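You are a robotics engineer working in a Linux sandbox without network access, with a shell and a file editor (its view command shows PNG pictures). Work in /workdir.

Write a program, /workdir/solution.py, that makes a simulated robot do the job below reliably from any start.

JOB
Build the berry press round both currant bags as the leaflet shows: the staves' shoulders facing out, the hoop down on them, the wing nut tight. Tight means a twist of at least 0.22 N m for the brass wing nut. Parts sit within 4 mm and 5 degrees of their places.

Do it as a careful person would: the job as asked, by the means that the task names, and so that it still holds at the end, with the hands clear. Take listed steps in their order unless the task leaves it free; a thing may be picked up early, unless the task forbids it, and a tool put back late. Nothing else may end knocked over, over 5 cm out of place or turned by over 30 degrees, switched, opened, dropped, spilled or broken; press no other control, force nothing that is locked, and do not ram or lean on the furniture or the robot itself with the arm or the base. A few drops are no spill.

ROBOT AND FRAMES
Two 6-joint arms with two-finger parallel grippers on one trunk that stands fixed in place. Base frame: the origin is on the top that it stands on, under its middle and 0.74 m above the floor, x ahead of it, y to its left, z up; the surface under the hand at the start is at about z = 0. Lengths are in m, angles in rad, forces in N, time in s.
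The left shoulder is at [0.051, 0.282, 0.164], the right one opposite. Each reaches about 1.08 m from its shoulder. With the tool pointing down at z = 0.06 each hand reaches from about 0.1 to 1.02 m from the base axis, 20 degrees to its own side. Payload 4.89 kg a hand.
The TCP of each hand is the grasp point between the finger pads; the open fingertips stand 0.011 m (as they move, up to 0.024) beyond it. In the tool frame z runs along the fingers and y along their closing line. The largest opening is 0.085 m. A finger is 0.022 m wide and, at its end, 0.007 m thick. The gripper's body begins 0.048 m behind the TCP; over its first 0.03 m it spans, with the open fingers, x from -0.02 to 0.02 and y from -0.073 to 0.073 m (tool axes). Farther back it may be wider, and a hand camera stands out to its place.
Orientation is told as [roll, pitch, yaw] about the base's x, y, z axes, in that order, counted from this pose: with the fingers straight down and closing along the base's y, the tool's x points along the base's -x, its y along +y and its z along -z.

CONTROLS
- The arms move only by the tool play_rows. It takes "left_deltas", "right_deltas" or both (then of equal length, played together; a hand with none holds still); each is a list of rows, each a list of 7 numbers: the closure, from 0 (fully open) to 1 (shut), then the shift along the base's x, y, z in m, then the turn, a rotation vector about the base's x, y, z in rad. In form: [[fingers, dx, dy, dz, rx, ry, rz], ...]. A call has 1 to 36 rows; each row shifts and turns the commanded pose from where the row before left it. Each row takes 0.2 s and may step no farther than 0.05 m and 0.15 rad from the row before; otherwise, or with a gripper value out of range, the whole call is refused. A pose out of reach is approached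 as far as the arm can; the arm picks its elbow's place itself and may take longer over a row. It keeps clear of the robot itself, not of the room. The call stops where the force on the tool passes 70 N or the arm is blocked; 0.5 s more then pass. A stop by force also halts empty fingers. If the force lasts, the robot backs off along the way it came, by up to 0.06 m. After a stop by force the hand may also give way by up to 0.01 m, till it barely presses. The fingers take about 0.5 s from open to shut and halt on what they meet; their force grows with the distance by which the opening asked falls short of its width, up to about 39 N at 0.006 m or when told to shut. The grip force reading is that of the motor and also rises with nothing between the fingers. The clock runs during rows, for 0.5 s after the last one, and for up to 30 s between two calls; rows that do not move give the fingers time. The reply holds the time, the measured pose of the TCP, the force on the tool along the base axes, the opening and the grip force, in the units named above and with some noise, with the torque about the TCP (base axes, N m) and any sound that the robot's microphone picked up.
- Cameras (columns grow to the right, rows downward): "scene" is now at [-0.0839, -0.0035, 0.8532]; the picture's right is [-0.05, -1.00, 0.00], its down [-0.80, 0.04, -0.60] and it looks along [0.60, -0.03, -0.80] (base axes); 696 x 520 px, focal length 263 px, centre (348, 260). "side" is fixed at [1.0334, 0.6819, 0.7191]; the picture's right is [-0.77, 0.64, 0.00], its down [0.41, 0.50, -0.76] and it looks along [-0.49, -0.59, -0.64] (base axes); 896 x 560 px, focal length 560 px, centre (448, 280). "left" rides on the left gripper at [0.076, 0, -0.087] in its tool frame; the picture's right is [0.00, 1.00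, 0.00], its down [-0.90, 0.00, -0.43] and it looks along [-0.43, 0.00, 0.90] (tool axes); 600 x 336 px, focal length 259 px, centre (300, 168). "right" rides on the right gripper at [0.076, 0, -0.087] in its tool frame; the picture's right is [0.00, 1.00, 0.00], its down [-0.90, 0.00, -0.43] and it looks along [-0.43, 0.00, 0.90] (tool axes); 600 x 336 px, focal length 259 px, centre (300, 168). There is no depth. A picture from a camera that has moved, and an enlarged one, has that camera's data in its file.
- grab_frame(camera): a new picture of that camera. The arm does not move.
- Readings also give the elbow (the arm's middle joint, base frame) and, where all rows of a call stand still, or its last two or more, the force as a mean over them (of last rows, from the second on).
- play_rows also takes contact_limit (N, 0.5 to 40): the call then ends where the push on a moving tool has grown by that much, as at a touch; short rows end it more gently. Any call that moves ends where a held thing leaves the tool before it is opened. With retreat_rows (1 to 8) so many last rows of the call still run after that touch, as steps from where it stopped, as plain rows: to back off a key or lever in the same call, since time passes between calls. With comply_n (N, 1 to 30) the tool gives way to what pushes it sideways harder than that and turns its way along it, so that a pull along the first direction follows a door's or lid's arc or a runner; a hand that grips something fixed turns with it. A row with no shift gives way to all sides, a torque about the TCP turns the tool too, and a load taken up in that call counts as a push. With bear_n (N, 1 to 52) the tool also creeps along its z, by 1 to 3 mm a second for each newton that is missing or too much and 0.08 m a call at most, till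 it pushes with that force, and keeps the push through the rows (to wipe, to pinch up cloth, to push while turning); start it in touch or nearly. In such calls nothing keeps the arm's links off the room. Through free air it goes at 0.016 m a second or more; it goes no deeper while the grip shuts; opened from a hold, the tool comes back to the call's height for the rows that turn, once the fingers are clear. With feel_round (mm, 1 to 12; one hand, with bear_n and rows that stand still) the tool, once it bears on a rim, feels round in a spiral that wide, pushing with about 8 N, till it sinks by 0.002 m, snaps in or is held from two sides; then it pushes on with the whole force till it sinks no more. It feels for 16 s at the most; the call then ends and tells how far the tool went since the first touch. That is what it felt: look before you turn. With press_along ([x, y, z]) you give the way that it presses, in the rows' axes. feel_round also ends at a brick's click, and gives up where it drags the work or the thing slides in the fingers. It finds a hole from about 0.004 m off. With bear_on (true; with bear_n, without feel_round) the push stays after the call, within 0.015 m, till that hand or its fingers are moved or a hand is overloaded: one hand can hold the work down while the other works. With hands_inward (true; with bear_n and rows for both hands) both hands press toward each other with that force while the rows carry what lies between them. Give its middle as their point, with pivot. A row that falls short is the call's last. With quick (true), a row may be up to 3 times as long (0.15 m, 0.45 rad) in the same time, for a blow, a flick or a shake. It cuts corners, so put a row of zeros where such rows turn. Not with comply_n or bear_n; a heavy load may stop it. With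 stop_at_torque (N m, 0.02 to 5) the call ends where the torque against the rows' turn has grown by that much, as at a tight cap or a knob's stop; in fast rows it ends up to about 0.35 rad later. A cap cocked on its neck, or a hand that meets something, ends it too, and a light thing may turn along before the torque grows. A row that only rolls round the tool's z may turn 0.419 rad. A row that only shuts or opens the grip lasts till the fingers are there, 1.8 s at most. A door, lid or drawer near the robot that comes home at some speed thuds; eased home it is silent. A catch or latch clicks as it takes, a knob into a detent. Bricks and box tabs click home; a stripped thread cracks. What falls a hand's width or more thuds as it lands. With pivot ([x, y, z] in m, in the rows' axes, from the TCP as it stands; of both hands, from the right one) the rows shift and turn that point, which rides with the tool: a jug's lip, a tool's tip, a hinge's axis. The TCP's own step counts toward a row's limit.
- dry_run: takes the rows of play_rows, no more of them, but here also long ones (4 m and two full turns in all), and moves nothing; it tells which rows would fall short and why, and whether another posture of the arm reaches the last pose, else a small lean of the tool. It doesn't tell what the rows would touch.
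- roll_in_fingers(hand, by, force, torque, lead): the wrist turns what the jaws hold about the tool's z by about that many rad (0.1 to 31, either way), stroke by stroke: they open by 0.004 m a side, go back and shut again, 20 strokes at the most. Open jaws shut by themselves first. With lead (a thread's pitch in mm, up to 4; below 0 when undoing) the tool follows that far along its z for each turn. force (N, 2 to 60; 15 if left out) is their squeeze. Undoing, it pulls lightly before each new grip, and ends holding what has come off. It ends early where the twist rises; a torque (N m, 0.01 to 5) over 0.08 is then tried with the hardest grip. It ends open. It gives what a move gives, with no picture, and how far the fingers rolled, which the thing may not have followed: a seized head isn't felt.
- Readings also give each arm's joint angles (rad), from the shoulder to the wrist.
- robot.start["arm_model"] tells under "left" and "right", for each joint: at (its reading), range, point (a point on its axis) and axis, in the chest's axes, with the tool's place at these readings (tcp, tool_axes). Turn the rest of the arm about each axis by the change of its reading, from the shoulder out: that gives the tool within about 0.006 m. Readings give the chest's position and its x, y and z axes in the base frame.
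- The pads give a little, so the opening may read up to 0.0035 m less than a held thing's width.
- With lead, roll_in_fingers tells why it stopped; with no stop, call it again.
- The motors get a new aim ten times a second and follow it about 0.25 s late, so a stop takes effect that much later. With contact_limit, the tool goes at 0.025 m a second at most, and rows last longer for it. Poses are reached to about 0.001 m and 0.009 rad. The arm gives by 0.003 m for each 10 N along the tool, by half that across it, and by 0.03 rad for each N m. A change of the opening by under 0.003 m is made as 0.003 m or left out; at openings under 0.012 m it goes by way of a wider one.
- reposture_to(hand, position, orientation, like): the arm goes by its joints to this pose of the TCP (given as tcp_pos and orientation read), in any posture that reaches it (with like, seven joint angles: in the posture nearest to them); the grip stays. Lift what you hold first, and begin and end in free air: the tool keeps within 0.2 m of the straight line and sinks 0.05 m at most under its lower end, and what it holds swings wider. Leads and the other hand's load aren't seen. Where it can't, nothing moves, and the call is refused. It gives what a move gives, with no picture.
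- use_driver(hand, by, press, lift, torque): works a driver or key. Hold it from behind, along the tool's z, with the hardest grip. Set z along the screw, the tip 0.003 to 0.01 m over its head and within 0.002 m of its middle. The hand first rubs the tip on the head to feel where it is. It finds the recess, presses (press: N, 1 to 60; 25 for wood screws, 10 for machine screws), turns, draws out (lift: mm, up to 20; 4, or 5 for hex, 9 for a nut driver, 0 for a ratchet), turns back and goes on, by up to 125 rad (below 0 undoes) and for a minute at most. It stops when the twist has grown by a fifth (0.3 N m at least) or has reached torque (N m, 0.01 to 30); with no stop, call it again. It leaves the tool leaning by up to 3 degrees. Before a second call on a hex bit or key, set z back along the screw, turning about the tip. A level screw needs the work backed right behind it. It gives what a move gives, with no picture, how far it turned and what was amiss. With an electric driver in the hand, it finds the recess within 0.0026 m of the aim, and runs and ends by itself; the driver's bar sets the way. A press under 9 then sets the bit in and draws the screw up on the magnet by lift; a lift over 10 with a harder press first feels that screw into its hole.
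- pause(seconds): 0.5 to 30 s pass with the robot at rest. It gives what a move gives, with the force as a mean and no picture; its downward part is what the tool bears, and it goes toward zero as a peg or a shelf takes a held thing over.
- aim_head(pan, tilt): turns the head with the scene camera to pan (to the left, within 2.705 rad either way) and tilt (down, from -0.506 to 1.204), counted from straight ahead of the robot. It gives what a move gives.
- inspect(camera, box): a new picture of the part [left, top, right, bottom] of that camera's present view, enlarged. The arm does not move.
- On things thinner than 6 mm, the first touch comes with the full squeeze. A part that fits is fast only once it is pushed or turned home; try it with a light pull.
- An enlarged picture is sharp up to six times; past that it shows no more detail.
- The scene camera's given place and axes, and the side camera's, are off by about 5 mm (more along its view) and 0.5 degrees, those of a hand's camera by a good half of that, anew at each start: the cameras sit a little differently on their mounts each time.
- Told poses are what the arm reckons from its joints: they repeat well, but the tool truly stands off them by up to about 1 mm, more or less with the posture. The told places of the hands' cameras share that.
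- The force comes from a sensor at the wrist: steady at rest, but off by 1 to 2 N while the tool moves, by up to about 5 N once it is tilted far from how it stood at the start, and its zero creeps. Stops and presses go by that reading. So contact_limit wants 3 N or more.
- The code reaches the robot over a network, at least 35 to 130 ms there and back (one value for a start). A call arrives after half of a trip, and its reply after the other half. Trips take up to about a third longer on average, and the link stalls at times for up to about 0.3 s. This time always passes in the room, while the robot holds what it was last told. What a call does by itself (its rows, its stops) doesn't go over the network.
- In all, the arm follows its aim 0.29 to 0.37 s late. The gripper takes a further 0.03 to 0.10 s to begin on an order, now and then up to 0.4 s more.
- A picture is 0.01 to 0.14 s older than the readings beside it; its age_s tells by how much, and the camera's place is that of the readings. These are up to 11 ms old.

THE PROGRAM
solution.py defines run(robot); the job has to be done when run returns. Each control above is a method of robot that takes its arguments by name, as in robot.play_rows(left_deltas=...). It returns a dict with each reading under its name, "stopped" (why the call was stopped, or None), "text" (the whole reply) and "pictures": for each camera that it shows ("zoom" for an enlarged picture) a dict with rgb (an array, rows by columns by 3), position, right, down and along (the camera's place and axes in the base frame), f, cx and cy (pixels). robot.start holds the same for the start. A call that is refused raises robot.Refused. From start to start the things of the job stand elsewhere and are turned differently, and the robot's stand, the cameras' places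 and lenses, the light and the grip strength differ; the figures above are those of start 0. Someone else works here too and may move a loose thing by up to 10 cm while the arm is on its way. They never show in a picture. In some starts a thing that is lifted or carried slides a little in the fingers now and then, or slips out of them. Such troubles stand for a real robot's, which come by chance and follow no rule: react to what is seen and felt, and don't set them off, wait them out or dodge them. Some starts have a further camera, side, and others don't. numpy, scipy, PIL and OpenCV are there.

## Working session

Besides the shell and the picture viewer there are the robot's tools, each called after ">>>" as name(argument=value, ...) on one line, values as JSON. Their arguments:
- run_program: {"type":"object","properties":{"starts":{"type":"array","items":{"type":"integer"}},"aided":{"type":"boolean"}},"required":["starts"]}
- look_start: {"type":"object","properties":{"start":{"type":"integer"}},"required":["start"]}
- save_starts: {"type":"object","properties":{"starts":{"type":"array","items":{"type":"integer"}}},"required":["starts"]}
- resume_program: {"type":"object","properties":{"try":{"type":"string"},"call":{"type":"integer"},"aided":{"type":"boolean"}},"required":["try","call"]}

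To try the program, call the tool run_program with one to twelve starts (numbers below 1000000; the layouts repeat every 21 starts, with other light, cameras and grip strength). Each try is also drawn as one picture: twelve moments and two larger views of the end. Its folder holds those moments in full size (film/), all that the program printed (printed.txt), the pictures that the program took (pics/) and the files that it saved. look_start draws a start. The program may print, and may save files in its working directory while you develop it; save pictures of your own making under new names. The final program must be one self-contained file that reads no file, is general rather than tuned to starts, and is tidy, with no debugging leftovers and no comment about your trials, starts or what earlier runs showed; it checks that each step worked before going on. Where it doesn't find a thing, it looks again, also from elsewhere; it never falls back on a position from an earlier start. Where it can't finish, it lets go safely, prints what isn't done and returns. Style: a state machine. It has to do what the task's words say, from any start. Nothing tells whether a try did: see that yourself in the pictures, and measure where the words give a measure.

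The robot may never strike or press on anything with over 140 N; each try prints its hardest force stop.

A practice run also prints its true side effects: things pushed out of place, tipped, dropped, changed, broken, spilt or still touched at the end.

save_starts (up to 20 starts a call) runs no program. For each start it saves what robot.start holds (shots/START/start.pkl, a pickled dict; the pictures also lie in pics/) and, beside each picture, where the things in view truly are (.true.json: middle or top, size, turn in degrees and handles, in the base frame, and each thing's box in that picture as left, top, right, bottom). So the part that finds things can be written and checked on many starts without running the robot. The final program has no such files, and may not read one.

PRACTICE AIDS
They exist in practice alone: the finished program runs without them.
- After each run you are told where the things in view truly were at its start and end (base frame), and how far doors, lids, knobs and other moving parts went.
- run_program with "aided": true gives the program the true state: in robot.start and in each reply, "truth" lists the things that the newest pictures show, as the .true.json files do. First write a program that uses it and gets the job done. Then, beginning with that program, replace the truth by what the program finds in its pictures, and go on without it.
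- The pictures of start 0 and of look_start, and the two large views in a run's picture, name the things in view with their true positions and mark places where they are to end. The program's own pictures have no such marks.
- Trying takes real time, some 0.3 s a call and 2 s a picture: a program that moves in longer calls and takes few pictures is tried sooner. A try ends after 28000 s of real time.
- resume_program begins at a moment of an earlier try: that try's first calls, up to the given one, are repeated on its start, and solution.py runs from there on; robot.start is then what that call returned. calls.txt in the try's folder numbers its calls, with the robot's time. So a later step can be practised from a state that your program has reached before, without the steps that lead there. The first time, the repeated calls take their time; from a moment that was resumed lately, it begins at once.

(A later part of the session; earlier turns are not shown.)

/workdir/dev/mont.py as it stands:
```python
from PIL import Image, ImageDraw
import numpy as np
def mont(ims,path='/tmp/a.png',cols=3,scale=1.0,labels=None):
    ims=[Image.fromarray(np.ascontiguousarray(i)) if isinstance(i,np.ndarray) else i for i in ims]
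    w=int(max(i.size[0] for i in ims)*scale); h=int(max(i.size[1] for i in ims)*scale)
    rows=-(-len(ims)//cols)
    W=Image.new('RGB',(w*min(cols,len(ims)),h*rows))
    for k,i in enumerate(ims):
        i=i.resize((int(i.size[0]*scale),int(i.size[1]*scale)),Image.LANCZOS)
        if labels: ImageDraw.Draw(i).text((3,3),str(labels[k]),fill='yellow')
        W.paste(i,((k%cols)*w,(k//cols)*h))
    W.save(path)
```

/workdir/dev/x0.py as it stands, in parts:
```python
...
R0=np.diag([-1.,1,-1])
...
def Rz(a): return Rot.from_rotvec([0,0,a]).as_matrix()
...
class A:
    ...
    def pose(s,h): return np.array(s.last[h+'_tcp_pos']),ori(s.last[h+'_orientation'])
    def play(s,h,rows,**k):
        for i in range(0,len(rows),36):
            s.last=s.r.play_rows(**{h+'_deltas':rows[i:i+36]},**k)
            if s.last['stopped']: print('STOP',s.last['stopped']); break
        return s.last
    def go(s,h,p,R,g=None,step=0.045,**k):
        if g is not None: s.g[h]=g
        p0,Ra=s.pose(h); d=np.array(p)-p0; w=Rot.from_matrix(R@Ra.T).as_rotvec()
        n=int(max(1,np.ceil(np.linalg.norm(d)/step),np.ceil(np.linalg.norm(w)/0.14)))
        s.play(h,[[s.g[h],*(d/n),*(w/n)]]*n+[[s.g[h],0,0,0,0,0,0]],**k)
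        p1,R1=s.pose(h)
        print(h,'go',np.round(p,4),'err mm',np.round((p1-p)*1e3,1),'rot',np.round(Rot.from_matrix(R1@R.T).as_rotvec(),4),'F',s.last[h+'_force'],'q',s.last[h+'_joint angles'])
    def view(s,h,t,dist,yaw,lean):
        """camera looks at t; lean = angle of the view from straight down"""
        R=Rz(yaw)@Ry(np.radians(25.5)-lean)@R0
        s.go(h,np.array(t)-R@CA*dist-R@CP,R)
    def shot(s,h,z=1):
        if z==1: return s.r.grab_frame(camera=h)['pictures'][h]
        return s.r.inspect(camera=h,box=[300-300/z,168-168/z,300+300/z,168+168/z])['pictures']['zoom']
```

View /tmp/a.png

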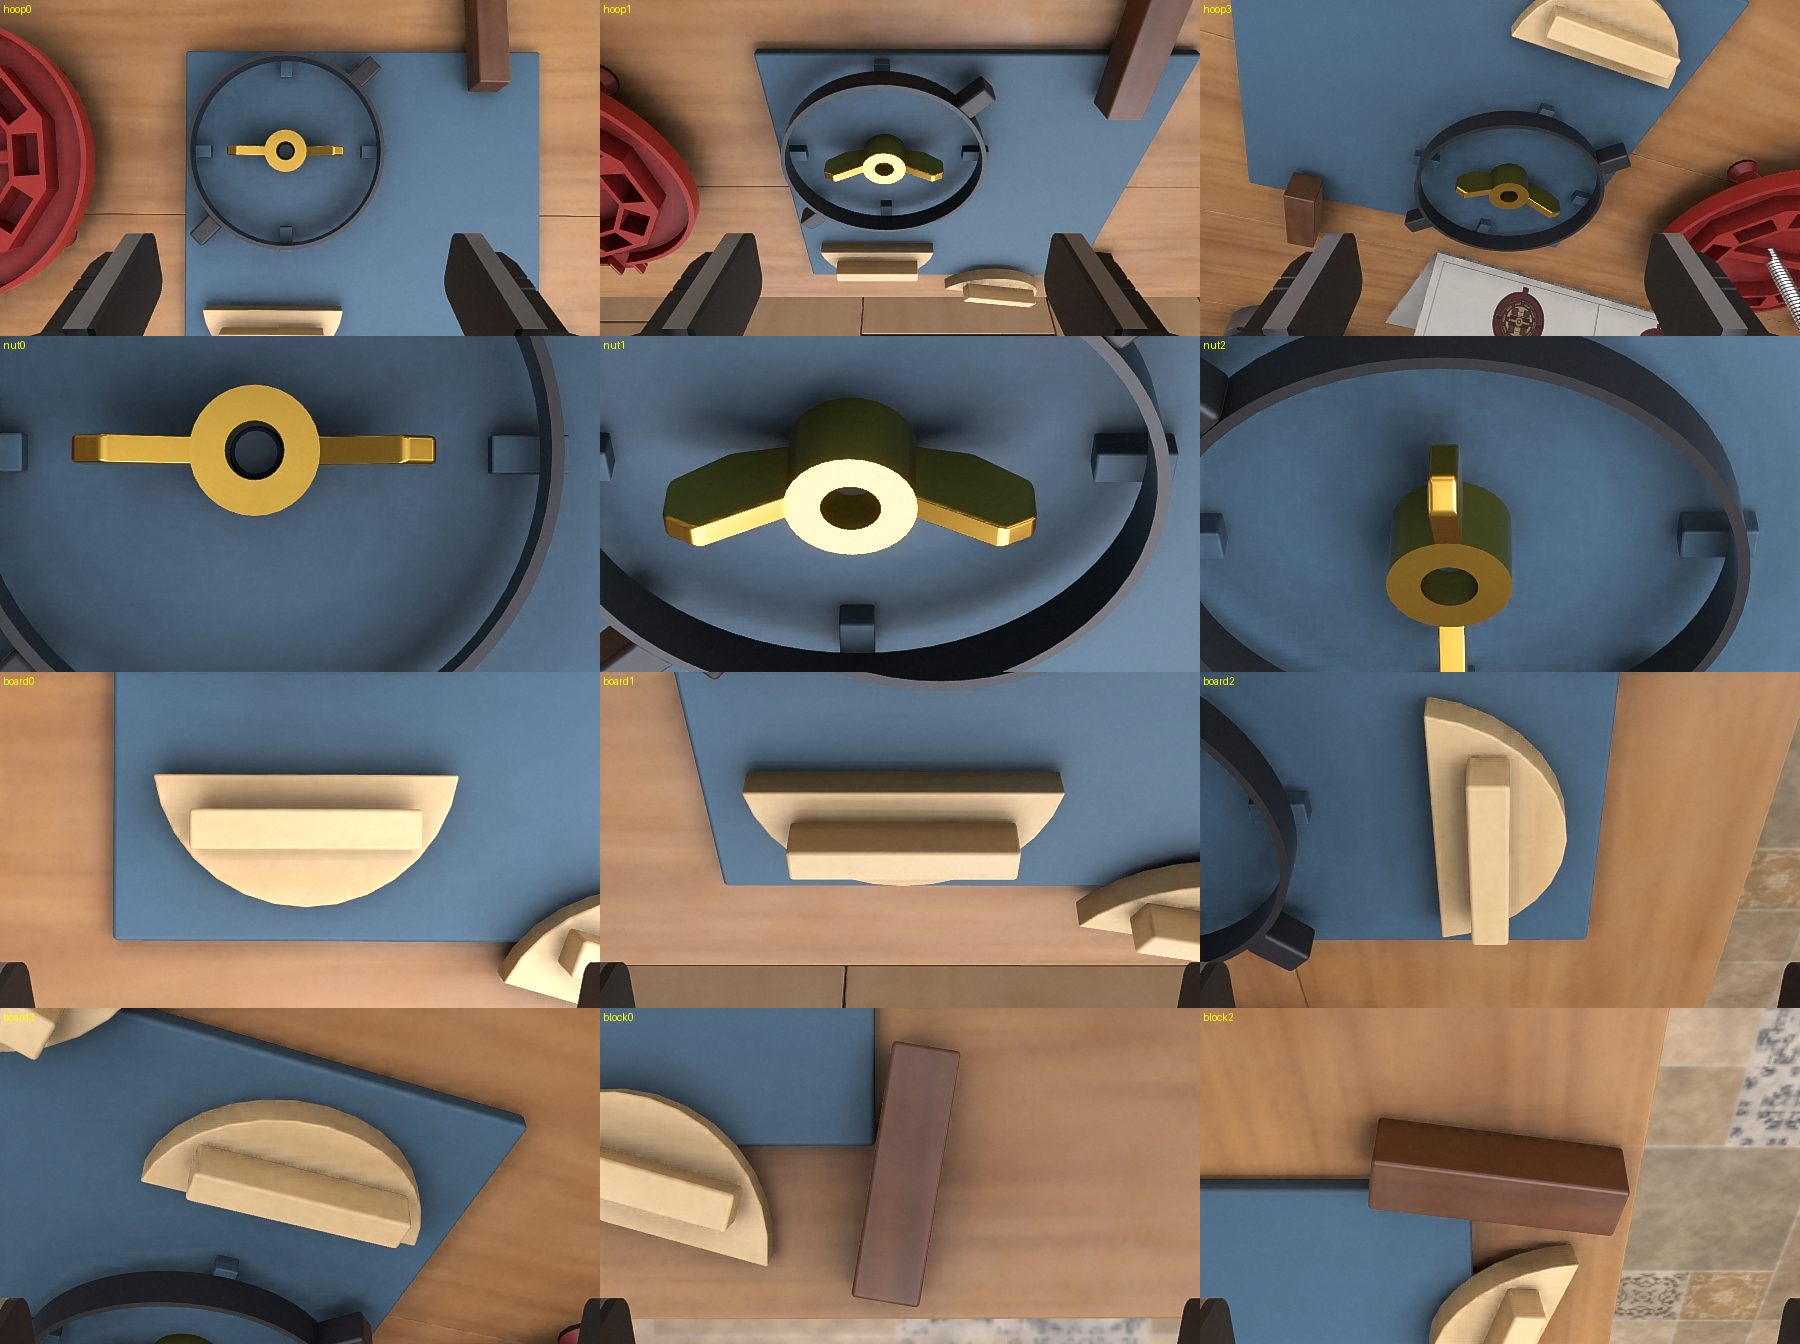

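View /tmp/b.png

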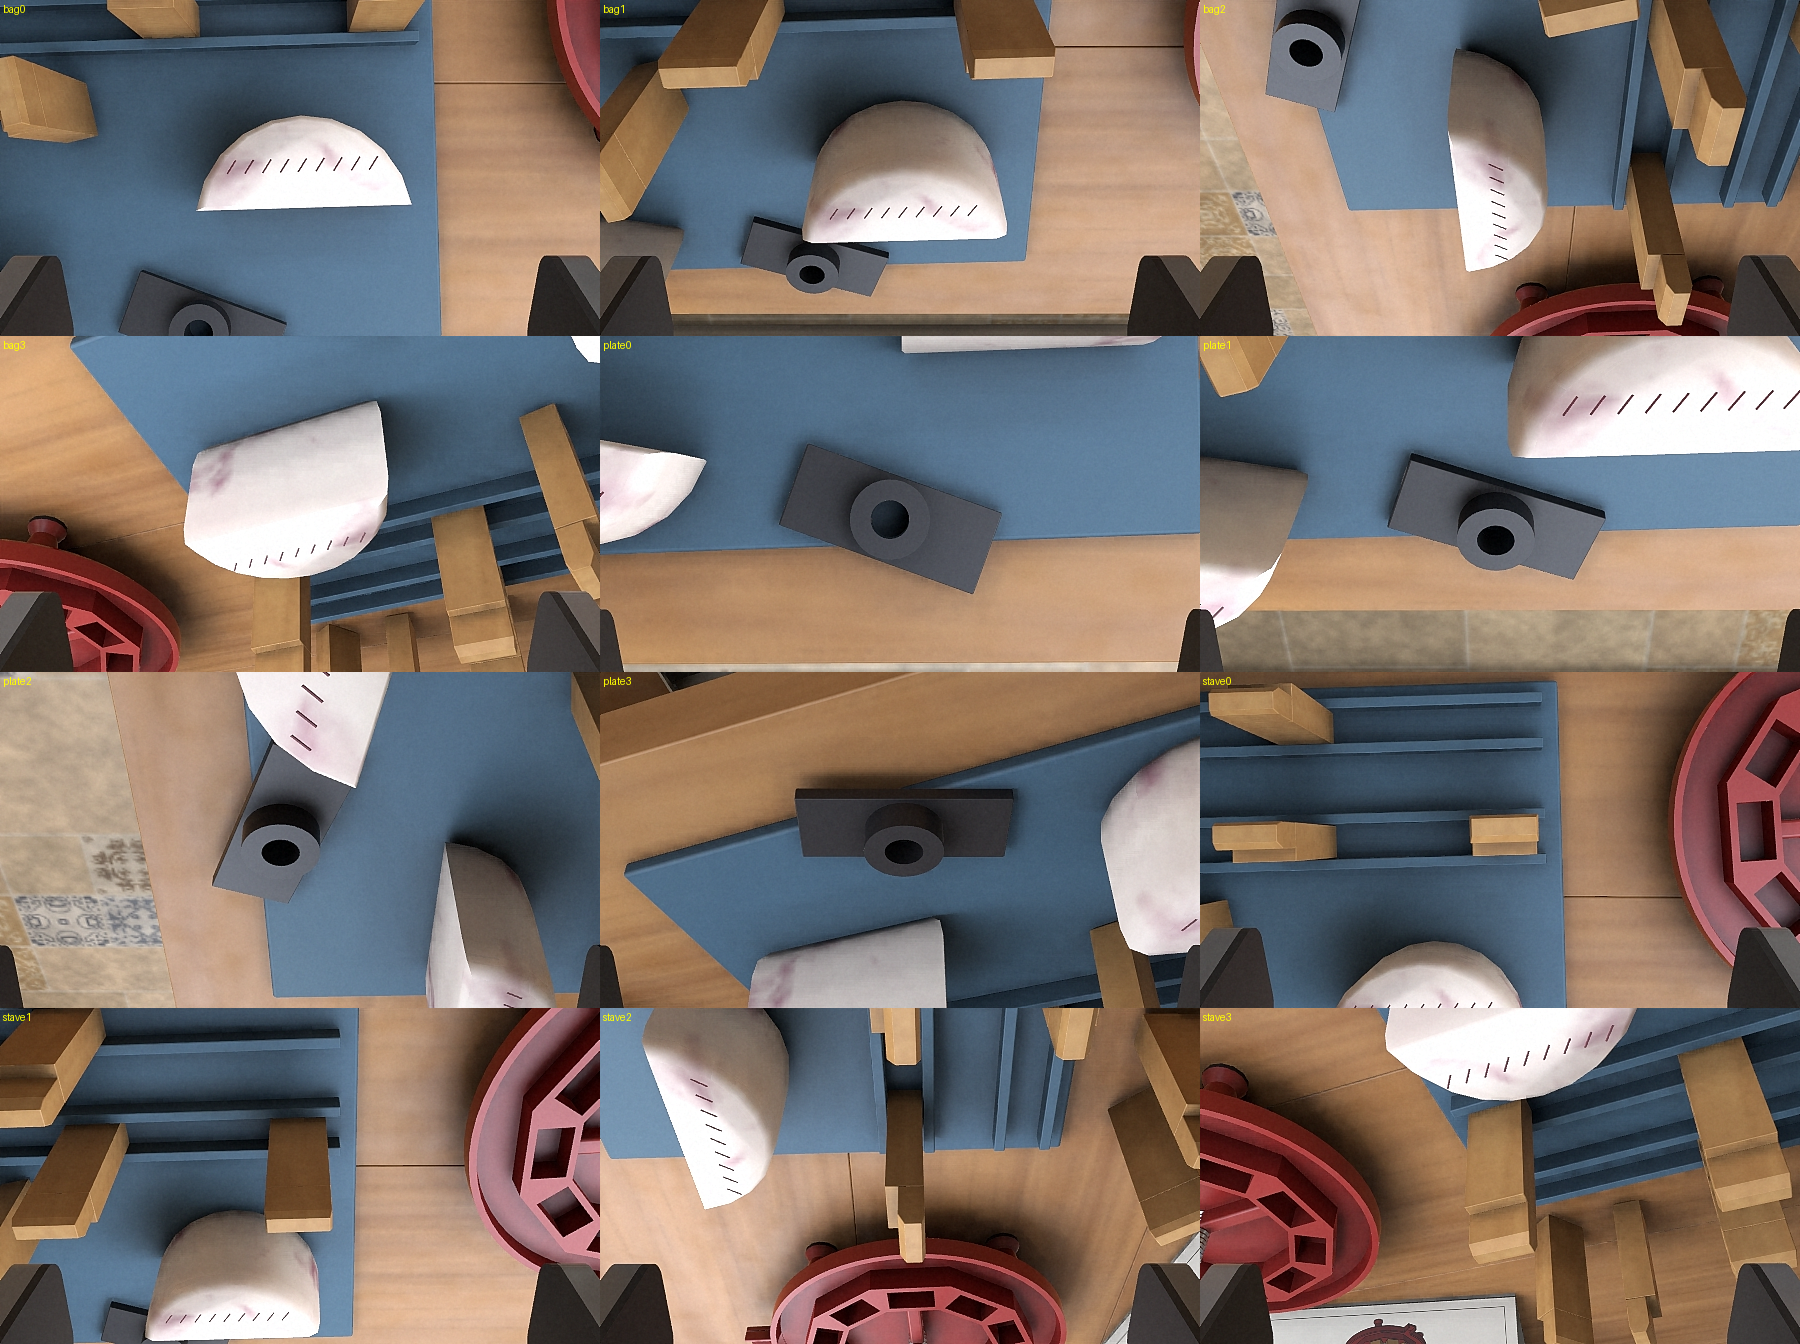

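```bash
cd /workdir && cat dev/x0.py > solution.py; cat >> solution.py <<'E'
import pickle
def run(robot):
    a=A(robot); S={}; t0=time.time()
    def sh(n,h,z):
        p=dict(a.shot(h,z)); p['tcp'],p['R']=a.pose(h); p['other']=a.pose('right'); p['w']=a.last['right_grip_width']; S[n]=p
    T=np.array([0.6,-0.3,0.35])
    a.go('right',T,R0)
    a.go('left',[0.55,0.3,0.45],Rz(-1.5)@R0)
    a.view('left',T+[0,0,0.09],0.6,-np.pi/2,np.pi/2)
    sh('side','left',2.4); sh('arm','left',1)
    a.go('right',T,Rz(np.pi/2)@R0)
    sh('front85','left',2.4)
    a.view('left',T+[0,0,0.04],0.6,-np.pi/2,np.pi/2)
    for g in (0,0.3,0.5,0.75,0.85,1):
        a.go('right',T,Rz(np.pi/2)@R0,g=g); a.play('right',[[g,0,0,0,0,0,0]]*3); sh(f'g{g}','left',5); print(g,a.last['right_grip_width'],a.last['right_gripper_force'])
        S[f'own{g}']=a.shot('right')
    a.go('right',T,Rz(0)@R0,g=0.75); sh('side2','left',5)
    a.go('right',T,Rz(-np.pi/2)@R0,g=0.75); sh('back','left',4)
    a.go('right',[0.5,-0.5,0.45],R0)
    a.go('left',[0.55,0.3,0.45],Rz(-1.5)@R0)
    a.view('left',[0.2,0.04,0.1],0.55,-np.pi/2,0.6); sh('leaf0','left',1.3)
    a.view('left',[0.25,0.04,0.1],0.5,-np.pi/2,0.0); sh('leaf1','left',1)
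    a.view('left',[0.2,0.04,0.15],0.5,-2.6,0.8); sh('leaf2','left',1.2)
    a.view('left',[0.479,-0.011,0.06],0.5,-2.2,1.1); sh('basel','left',2.2)
    pickle.dump(S,open('S.pkl','wb')); print('real',time.time()-t0)
E
```

```text
(no output)
```

>>> run_program(starts=[0])

```text
start 0: the program ran to its end; ended at 51 s after 46 calls; force stops 0; side effects: none; picture: runs/005_start0/film.png
truly, at the start (base frame, m): red press base middle [0.479, -0.011, 0.099], turned 94.0 degrees; oak press stave middle [0.419, -0.435, 0.056], turned -178.0 degrees; oak press stave middle [0.362, -0.423, 0.048], turned 153.0 degrees; oak press stave middle [0.416, -0.323, 0.056], turned -178.0 degrees; oak press stave middle [0.343, -0.256, 0.048], turned -91.0 degrees; oak press stave middle [0.346, -0.326, 0.048], turned 76.0 degrees; oak press stave middle [0.544, -0.44, 0.056], turned 60.0 degrees; oak press stave middle [0.53, -0.375, 0.056], turned -77.0 degrees; oak press stave middle [0.48, -0.321, 0.056], turned 2.0 degrees; oak press stave middle [0.345, -0.206, 0.048], turned 128.0 degrees; oak press stave middle [0.477, -0.209, 0.056], turned 2.0 degrees; muslin currant bag middle [0.557, -0.249, 0.043], turned 92.0 degrees; half-round press board middle [0.654, 0.365, 0.021], turned 74.0 degrees; dark press block middle [0.658, 0.461, 0.012], turned 81.0 degrees; muslin currant bag middle [0.637, -0.433, 0.043], turned -100.0 degrees; half-round press board middle [0.609, 0.233, 0.022], turned -90.0 degrees
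truly, at the end (base frame, m): red press base middle [0.479, -0.011, 0.099], turned 94.0 degrees; oak press stave middle [0.419, -0.435, 0.056], turned -178.0 degrees; oak press stave middle [0.362, -0.423, 0.048], turned 153.0 degrees; oak press stave middle [0.416, -0.323, 0.056], turned -178.0 degrees; oak press stave middle [0.343, -0.256, 0.048], turned -91.0 degrees; oak press stave middle [0.346, -0.326, 0.048], turned 76.0 degrees; oak press stave middle [0.544, -0.44, 0.056], turned 60.0 degrees; oak press stave middle [0.53, -0.375, 0.056], turned -77.0 degrees; oak press stave middle [0.48, -0.321, 0.056], turned 2.0 degrees; oak press stave middle [0.345, -0.206, 0.048], turned 128.0 degrees; oak press stave middle [0.477, -0.209, 0.056], turned 2.0 degrees; muslin currant bag middle [0.557, -0.249, 0.043], turned 92.0 degrees; half-round press board middle [0.654, 0.365, 0.021], turned 74.0 degrees; dark press block middle [0.658, 0.461, 0.012], turned 81.0 degrees; muslin currant bag middle [0.637, -0.433, 0.043], turned -100.0 degrees; half-round press board middle [0.609, 0.233, 0.022], turned -90.0 degrees
 0.002   0.002  -0.0038] F [0.0, 0.5, -0.2] q [-0.026, 0.106, 0.0, 1.45, 1.555, 1.569, -1.593]
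left go [0.6    0.1887 0.4208] err mm [-0.5 -0.6  0.7] rot [-0.0033  0.0047 -0.0061] F [0.2, -3.5, -0.9] q [-0.227, 0.101, 0.0, 1.515, 1.161, 0.496, -2.073]
right go [ 0.6  -0.3   0.35] err mm [ 0.1 -0.2  0. ] rot [0.002  0.002  0.0052] F [-0.6, 0.6, -0.3] q [-0.026, 0.106, 0.0, 1.45, 1.555, 1.569, -1.602]
0 0.0853 0.0
right go [ 0.6  -0.3   0.35] err mm [-0.1 -0.1 -0.1] rot [-0.005  -0.003   0.0032] F [-0.3, 0.5, 0.1] q [-0.024, 0.103, 0.0, 1.456, 1.562, 1.576, -1.599]
0.3 0.0601 0.0
right go [ 0.6  -0.3   0.35] err mm [-0.1  0.7  0.6] rot [ 0.002  -0.003  -0.0018] F [-0.4, 0.2, 0.4] q [-0.026, 0.103, 0.0, 1.454, 1.56, 1.569, -1.593]
0.5 0.042 0.0
right go [ 0.6  -0.3   0.35] err mm [ 0.2  0.  -0.3] rot [ 0.002   0.005  -0.0018] F [-0.2, 0.8, 0.4] q [-0.028, 0.108, 0.0, 1.449, 1.552, 1.569, -1.595]
0.75 0.0212 0.1
right go [ 0.6  -0.3   0.35] err mm [ 0.1  0.  -0.4] rot [ 0.002  -0.003   0.0072] F [-0.2, 0.7, 0.3] q [-0.026, 0.103, 0.0, 1.456, 1.562, 1.569, -1.604]
0.85 0.0132 0.1
right go [ 0.6  -0.3   0.35] err mm [0.1 0.  0.6] rot [-0.009  -0.004  -0.0018] F [0.0, 0.2, 0.7] q [-0.023, 0.105, 0.0, 1.452, 1.56, 1.578, -1.592]
1 0.0 29.6
right go [ 0.6  -0.3   0.35] err mm [ 0.   0.2 -0.2] rot [ 0.003 -0.003  0.   ] F [0.6, 0.4, 0.7] q [-0.028, 0.103, 0.0, 1.456, 1.562, 1.567, -0.026]
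right go [ 0.6  -0.3   0.35] err mm [ 0.  -0.2 -0.6] rot [ 0.002  -0.003  -0.0012] F [-0.4, 0.3, 0.5] q [-0.028, 0.103, 0.0, 1.457, 1.564, 1.569, 1.545]
right go [ 0.5  -0.5   0.45] err mm [-0.1  0.4  0.3] rot [-0.002  0.     0.   ] F [0.1, 0.9, -0.3] q [-0.482, -0.12, 0.0, 1.415, 1.297, 1.573, -0.483]
left go [0.55 0.3  0.45] err mm [ 0.1  0.  -0.4] rot [-0.0019 -0.0021 -0.001 ] F [0.4, -0.4, -0.2] q [-0.03, 0.019, 0.0, 1.288, 1.307, 1.569, -1.531]
left go [0.2    0.2623 0.4795] err mm [-0.2 -0.5 -0.4] rot [-0.0021  0.0049 -0.001 ] F [0.3, -0.3, -0.1] q [-0.101, -0.726, 0.0, 1.642, 0.895, 1.415, -1.672]
left go [0.25   0.0091 0.4887] err mm [-0.2  0.3 -0.3] rot [ 0.0019 -0.     -0.0022] F [0.3, 0.6, 0.1] q [0.97, 0.195, 0.0, 0.948, 0.768, 1.817, -0.555]
left go [0.4205 0.1727 0.443 ] err mm [0.3 0.2 1.1] rot [-0.0019 -0.0023  0.002 ] F [-0.2, -1.6, 1.0] q [0.155, -0.033, 0.0, 1.321, 1.014, 1.344, -2.475]
left go [0.6746 0.2578 0.2638] err mm [ 0.2 -0.2 -0.2] rot [-0.0002  0.005   0.0019] F [-0.1, -1.7, 0.4] q [-0.131, 0.522, 0.0, 1.126, 1.157, 1.112, -2.443]
real 36.8324499130249
```

```bash
cd /workdir && cp runs/005_start0/S.pkl dev/S5.pkl && cat > dev/grid.py <<'E'
import numpy as np, cv2
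def proj(p,X):
    d=X-p['position']; z=d@p['along']
    return np.stack([p['cx']+p['f']*(d@p['right'])/z-0.5,p['cy']+p['f']*(d@p['down'])/z-0.5],-1)
def rect(p,o,u,v,ur,vr,ppm=4,grid=10,gamma=1.0):
    """orthophoto of the plane o + a u + b v (a,b in mm); b upward"""
    a=np.arange(ur[0],ur[1],1/ppm); b=np.arange(vr[1],vr[0],-1/ppm)
    A,B=np.meshgrid(a,b)
    X=np.array(o)+(A[...,None]*np.array(u)+B[...,None]*np.array(v))*1e-3
    uv=proj(p,X).astype(np.float32)
    im=cv2.remap(p['rgb'],uv[...,0],uv[...,1],cv2.INTER_CUBIC)
    im=(255*(im/255.)**gamma).astype(np.uint8)
    ov=im.copy()
    for x in range(int(np.ceil(ur[0]/grid))*grid,int(ur[1]),grid):
        c=int(round((x-ur[0])*ppm)); cv2.line(ov,(c,0),(c,im.shape[0]),(0,255,0) if x else (255,0,0),1)
    for y in range(int(np.ceil(vr[0]/grid))*grid,int(vr[1]),grid):
        r=int(round((vr[1]-y)*ppm)); cv2.line(ov,(0,r),(im.shape[1],r),(0,255,0) if y else (255,0,0),1)
    im=cv2.addWeighted(im,0.7,ov,0.3,0)
    for x in range(int(np.ceil(ur[0]/grid/2))*grid*2,int(ur[1]),grid*2):
        cv2.putText(im,str(x),(int((x-ur[0])*ppm)+1,10),0,0.35,(255,255,0),1)
    for y in range(int(np.ceil(vr[0]/grid/2))*grid*2,int(vr[1]),grid*2):
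        cv2.putText(im,str(y),(1,int((vr[1]-y)*ppm)-1),0,0.35,(255,255,0),1)
    return im
E
python3 - <<'E'
import pickle,sys
sys.path.insert(0,'/workdir/dev')
from mont import *; from grid import *
S=pickle.load(open('/workdir/dev/S5.pkl','rb'))
ims=[]
for k,ax in (('side',0),('front85',1)):
    p=S[k]; T,R=p['other']; ims.append(rect(p,T,R[:,ax],-R[:,2],(-110,130),(-30,290),2.5,gamma=0.6))
p=S['arm']; T,R=p['other']; ims.append(rect(p,T,R[:,0],-R[:,2],(-120,360),(-100,540),1.25,grid=20,gamma=0.8))
mont(ims,'/tmp/a.png',3)
ims=[]
for k,ax in (('g0',1),('g0.5',1),('g0.75',1),('side2',0)):
    p=S[k]; T,R=p['other']; ims.append(rect(p,T,R[:,ax],-R[:,2],(-85,115),(-32,115),4,gamma=0.55))
mont(ims,'/tmp/b.png',2)
E
```

```text
(no output)
```

View /tmp/a.png

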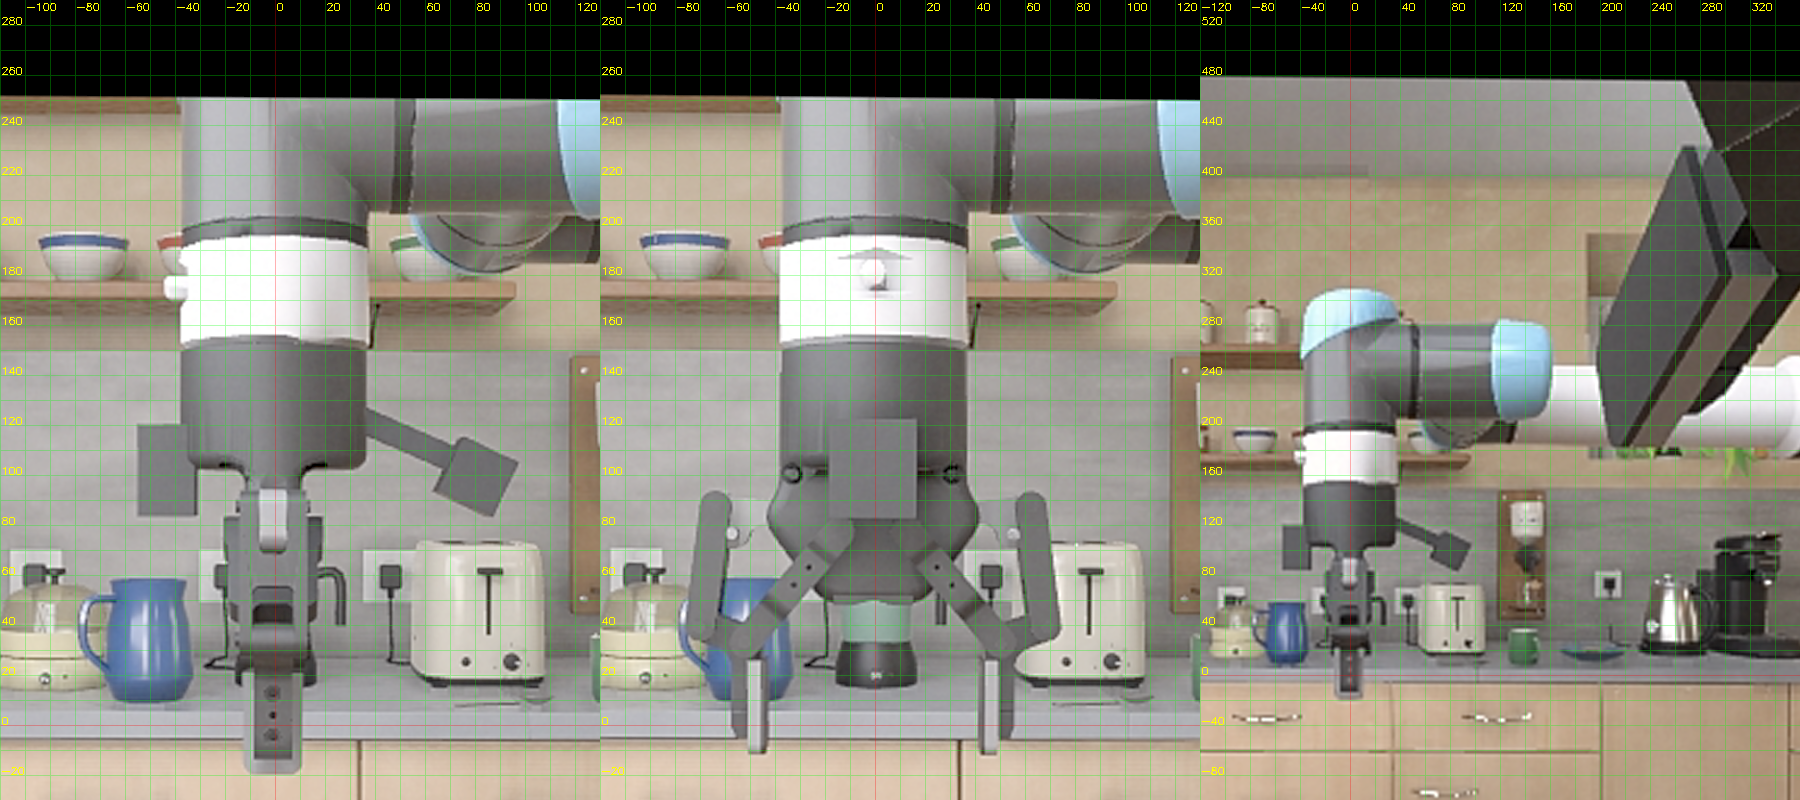

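View /tmp/b.png

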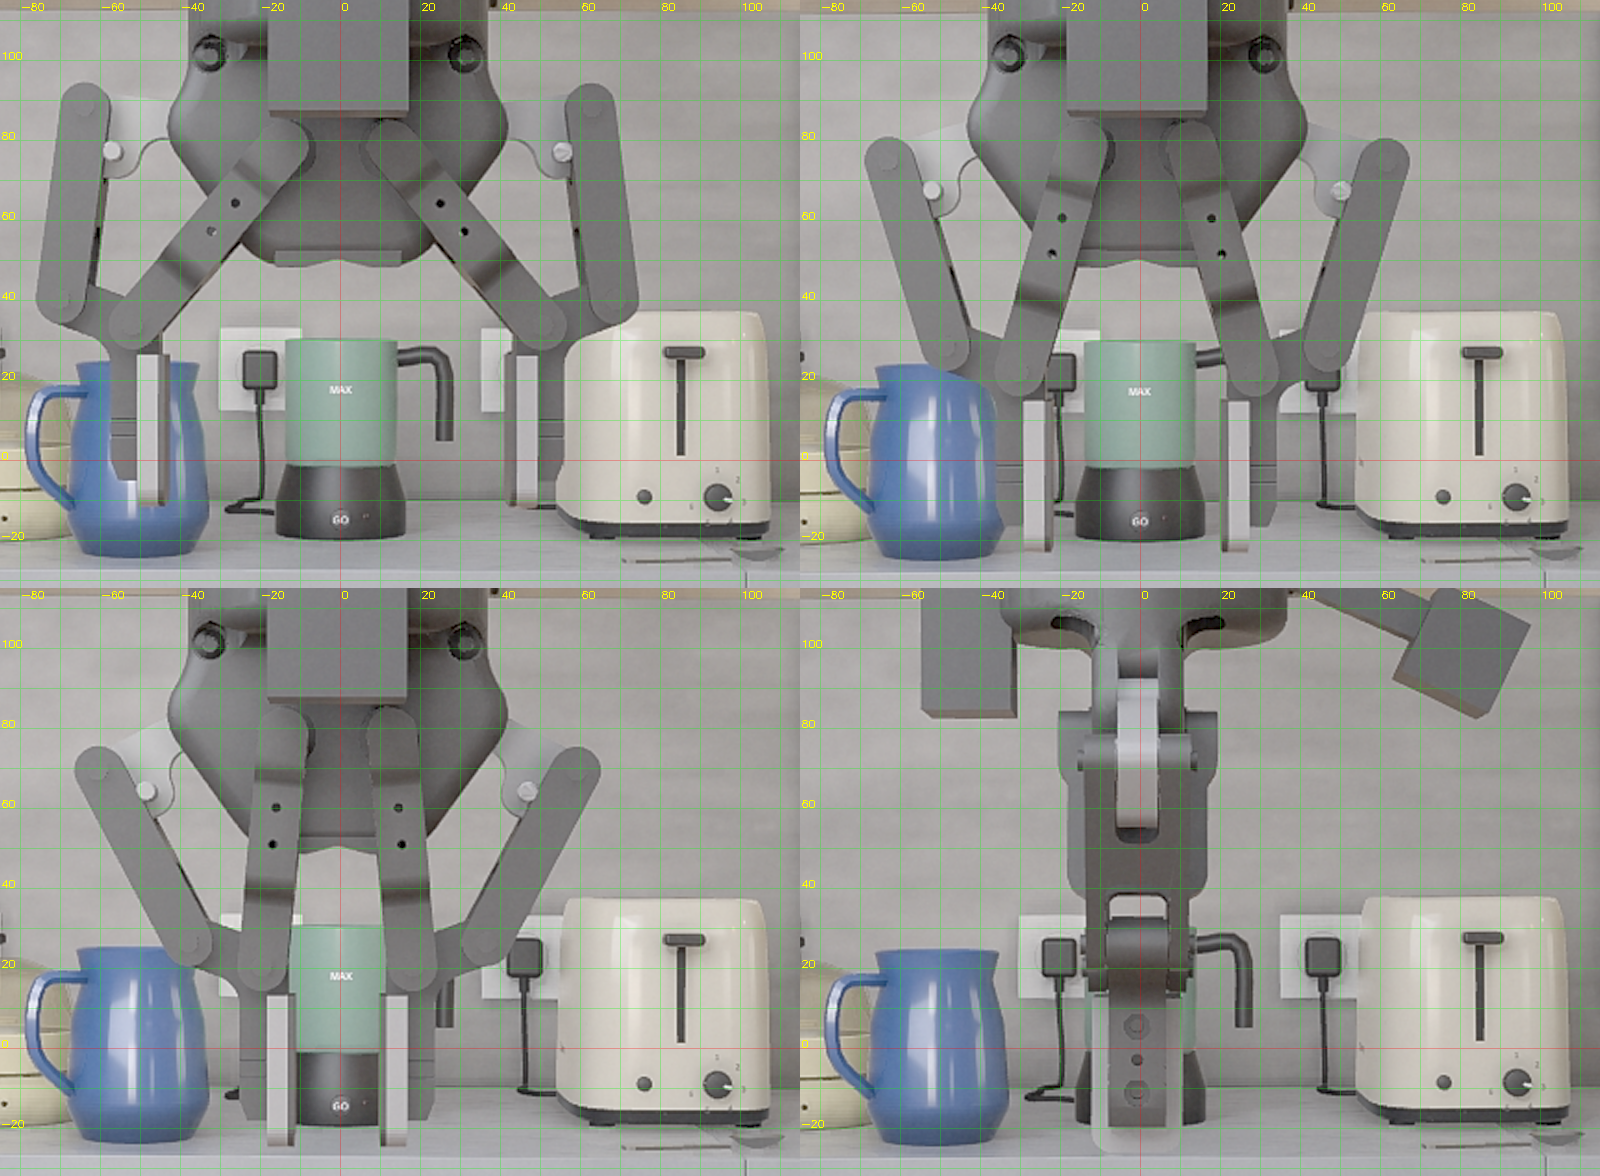

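```bash
cd /workdir && python3 - <<'E'
import pickle,sys
sys.path.insert(0,'/workdir/dev')
from mont import *; from grid import *
S=pickle.load(open('/workdir/dev/S5.pkl','rb'))
p=S['back']; T,R=p['other']; b=rect(p,T+R[:,0]*0.08,R[:,1],-R[:,2],(-75,75),(50,134),4,gamma=0.5)
mont([b]+[S[k]['rgb'] for k in ('leaf0','leaf1','leaf2','basel','own0.85')],'/tmp/a.png',3)
E
```

```text
(no output)
```

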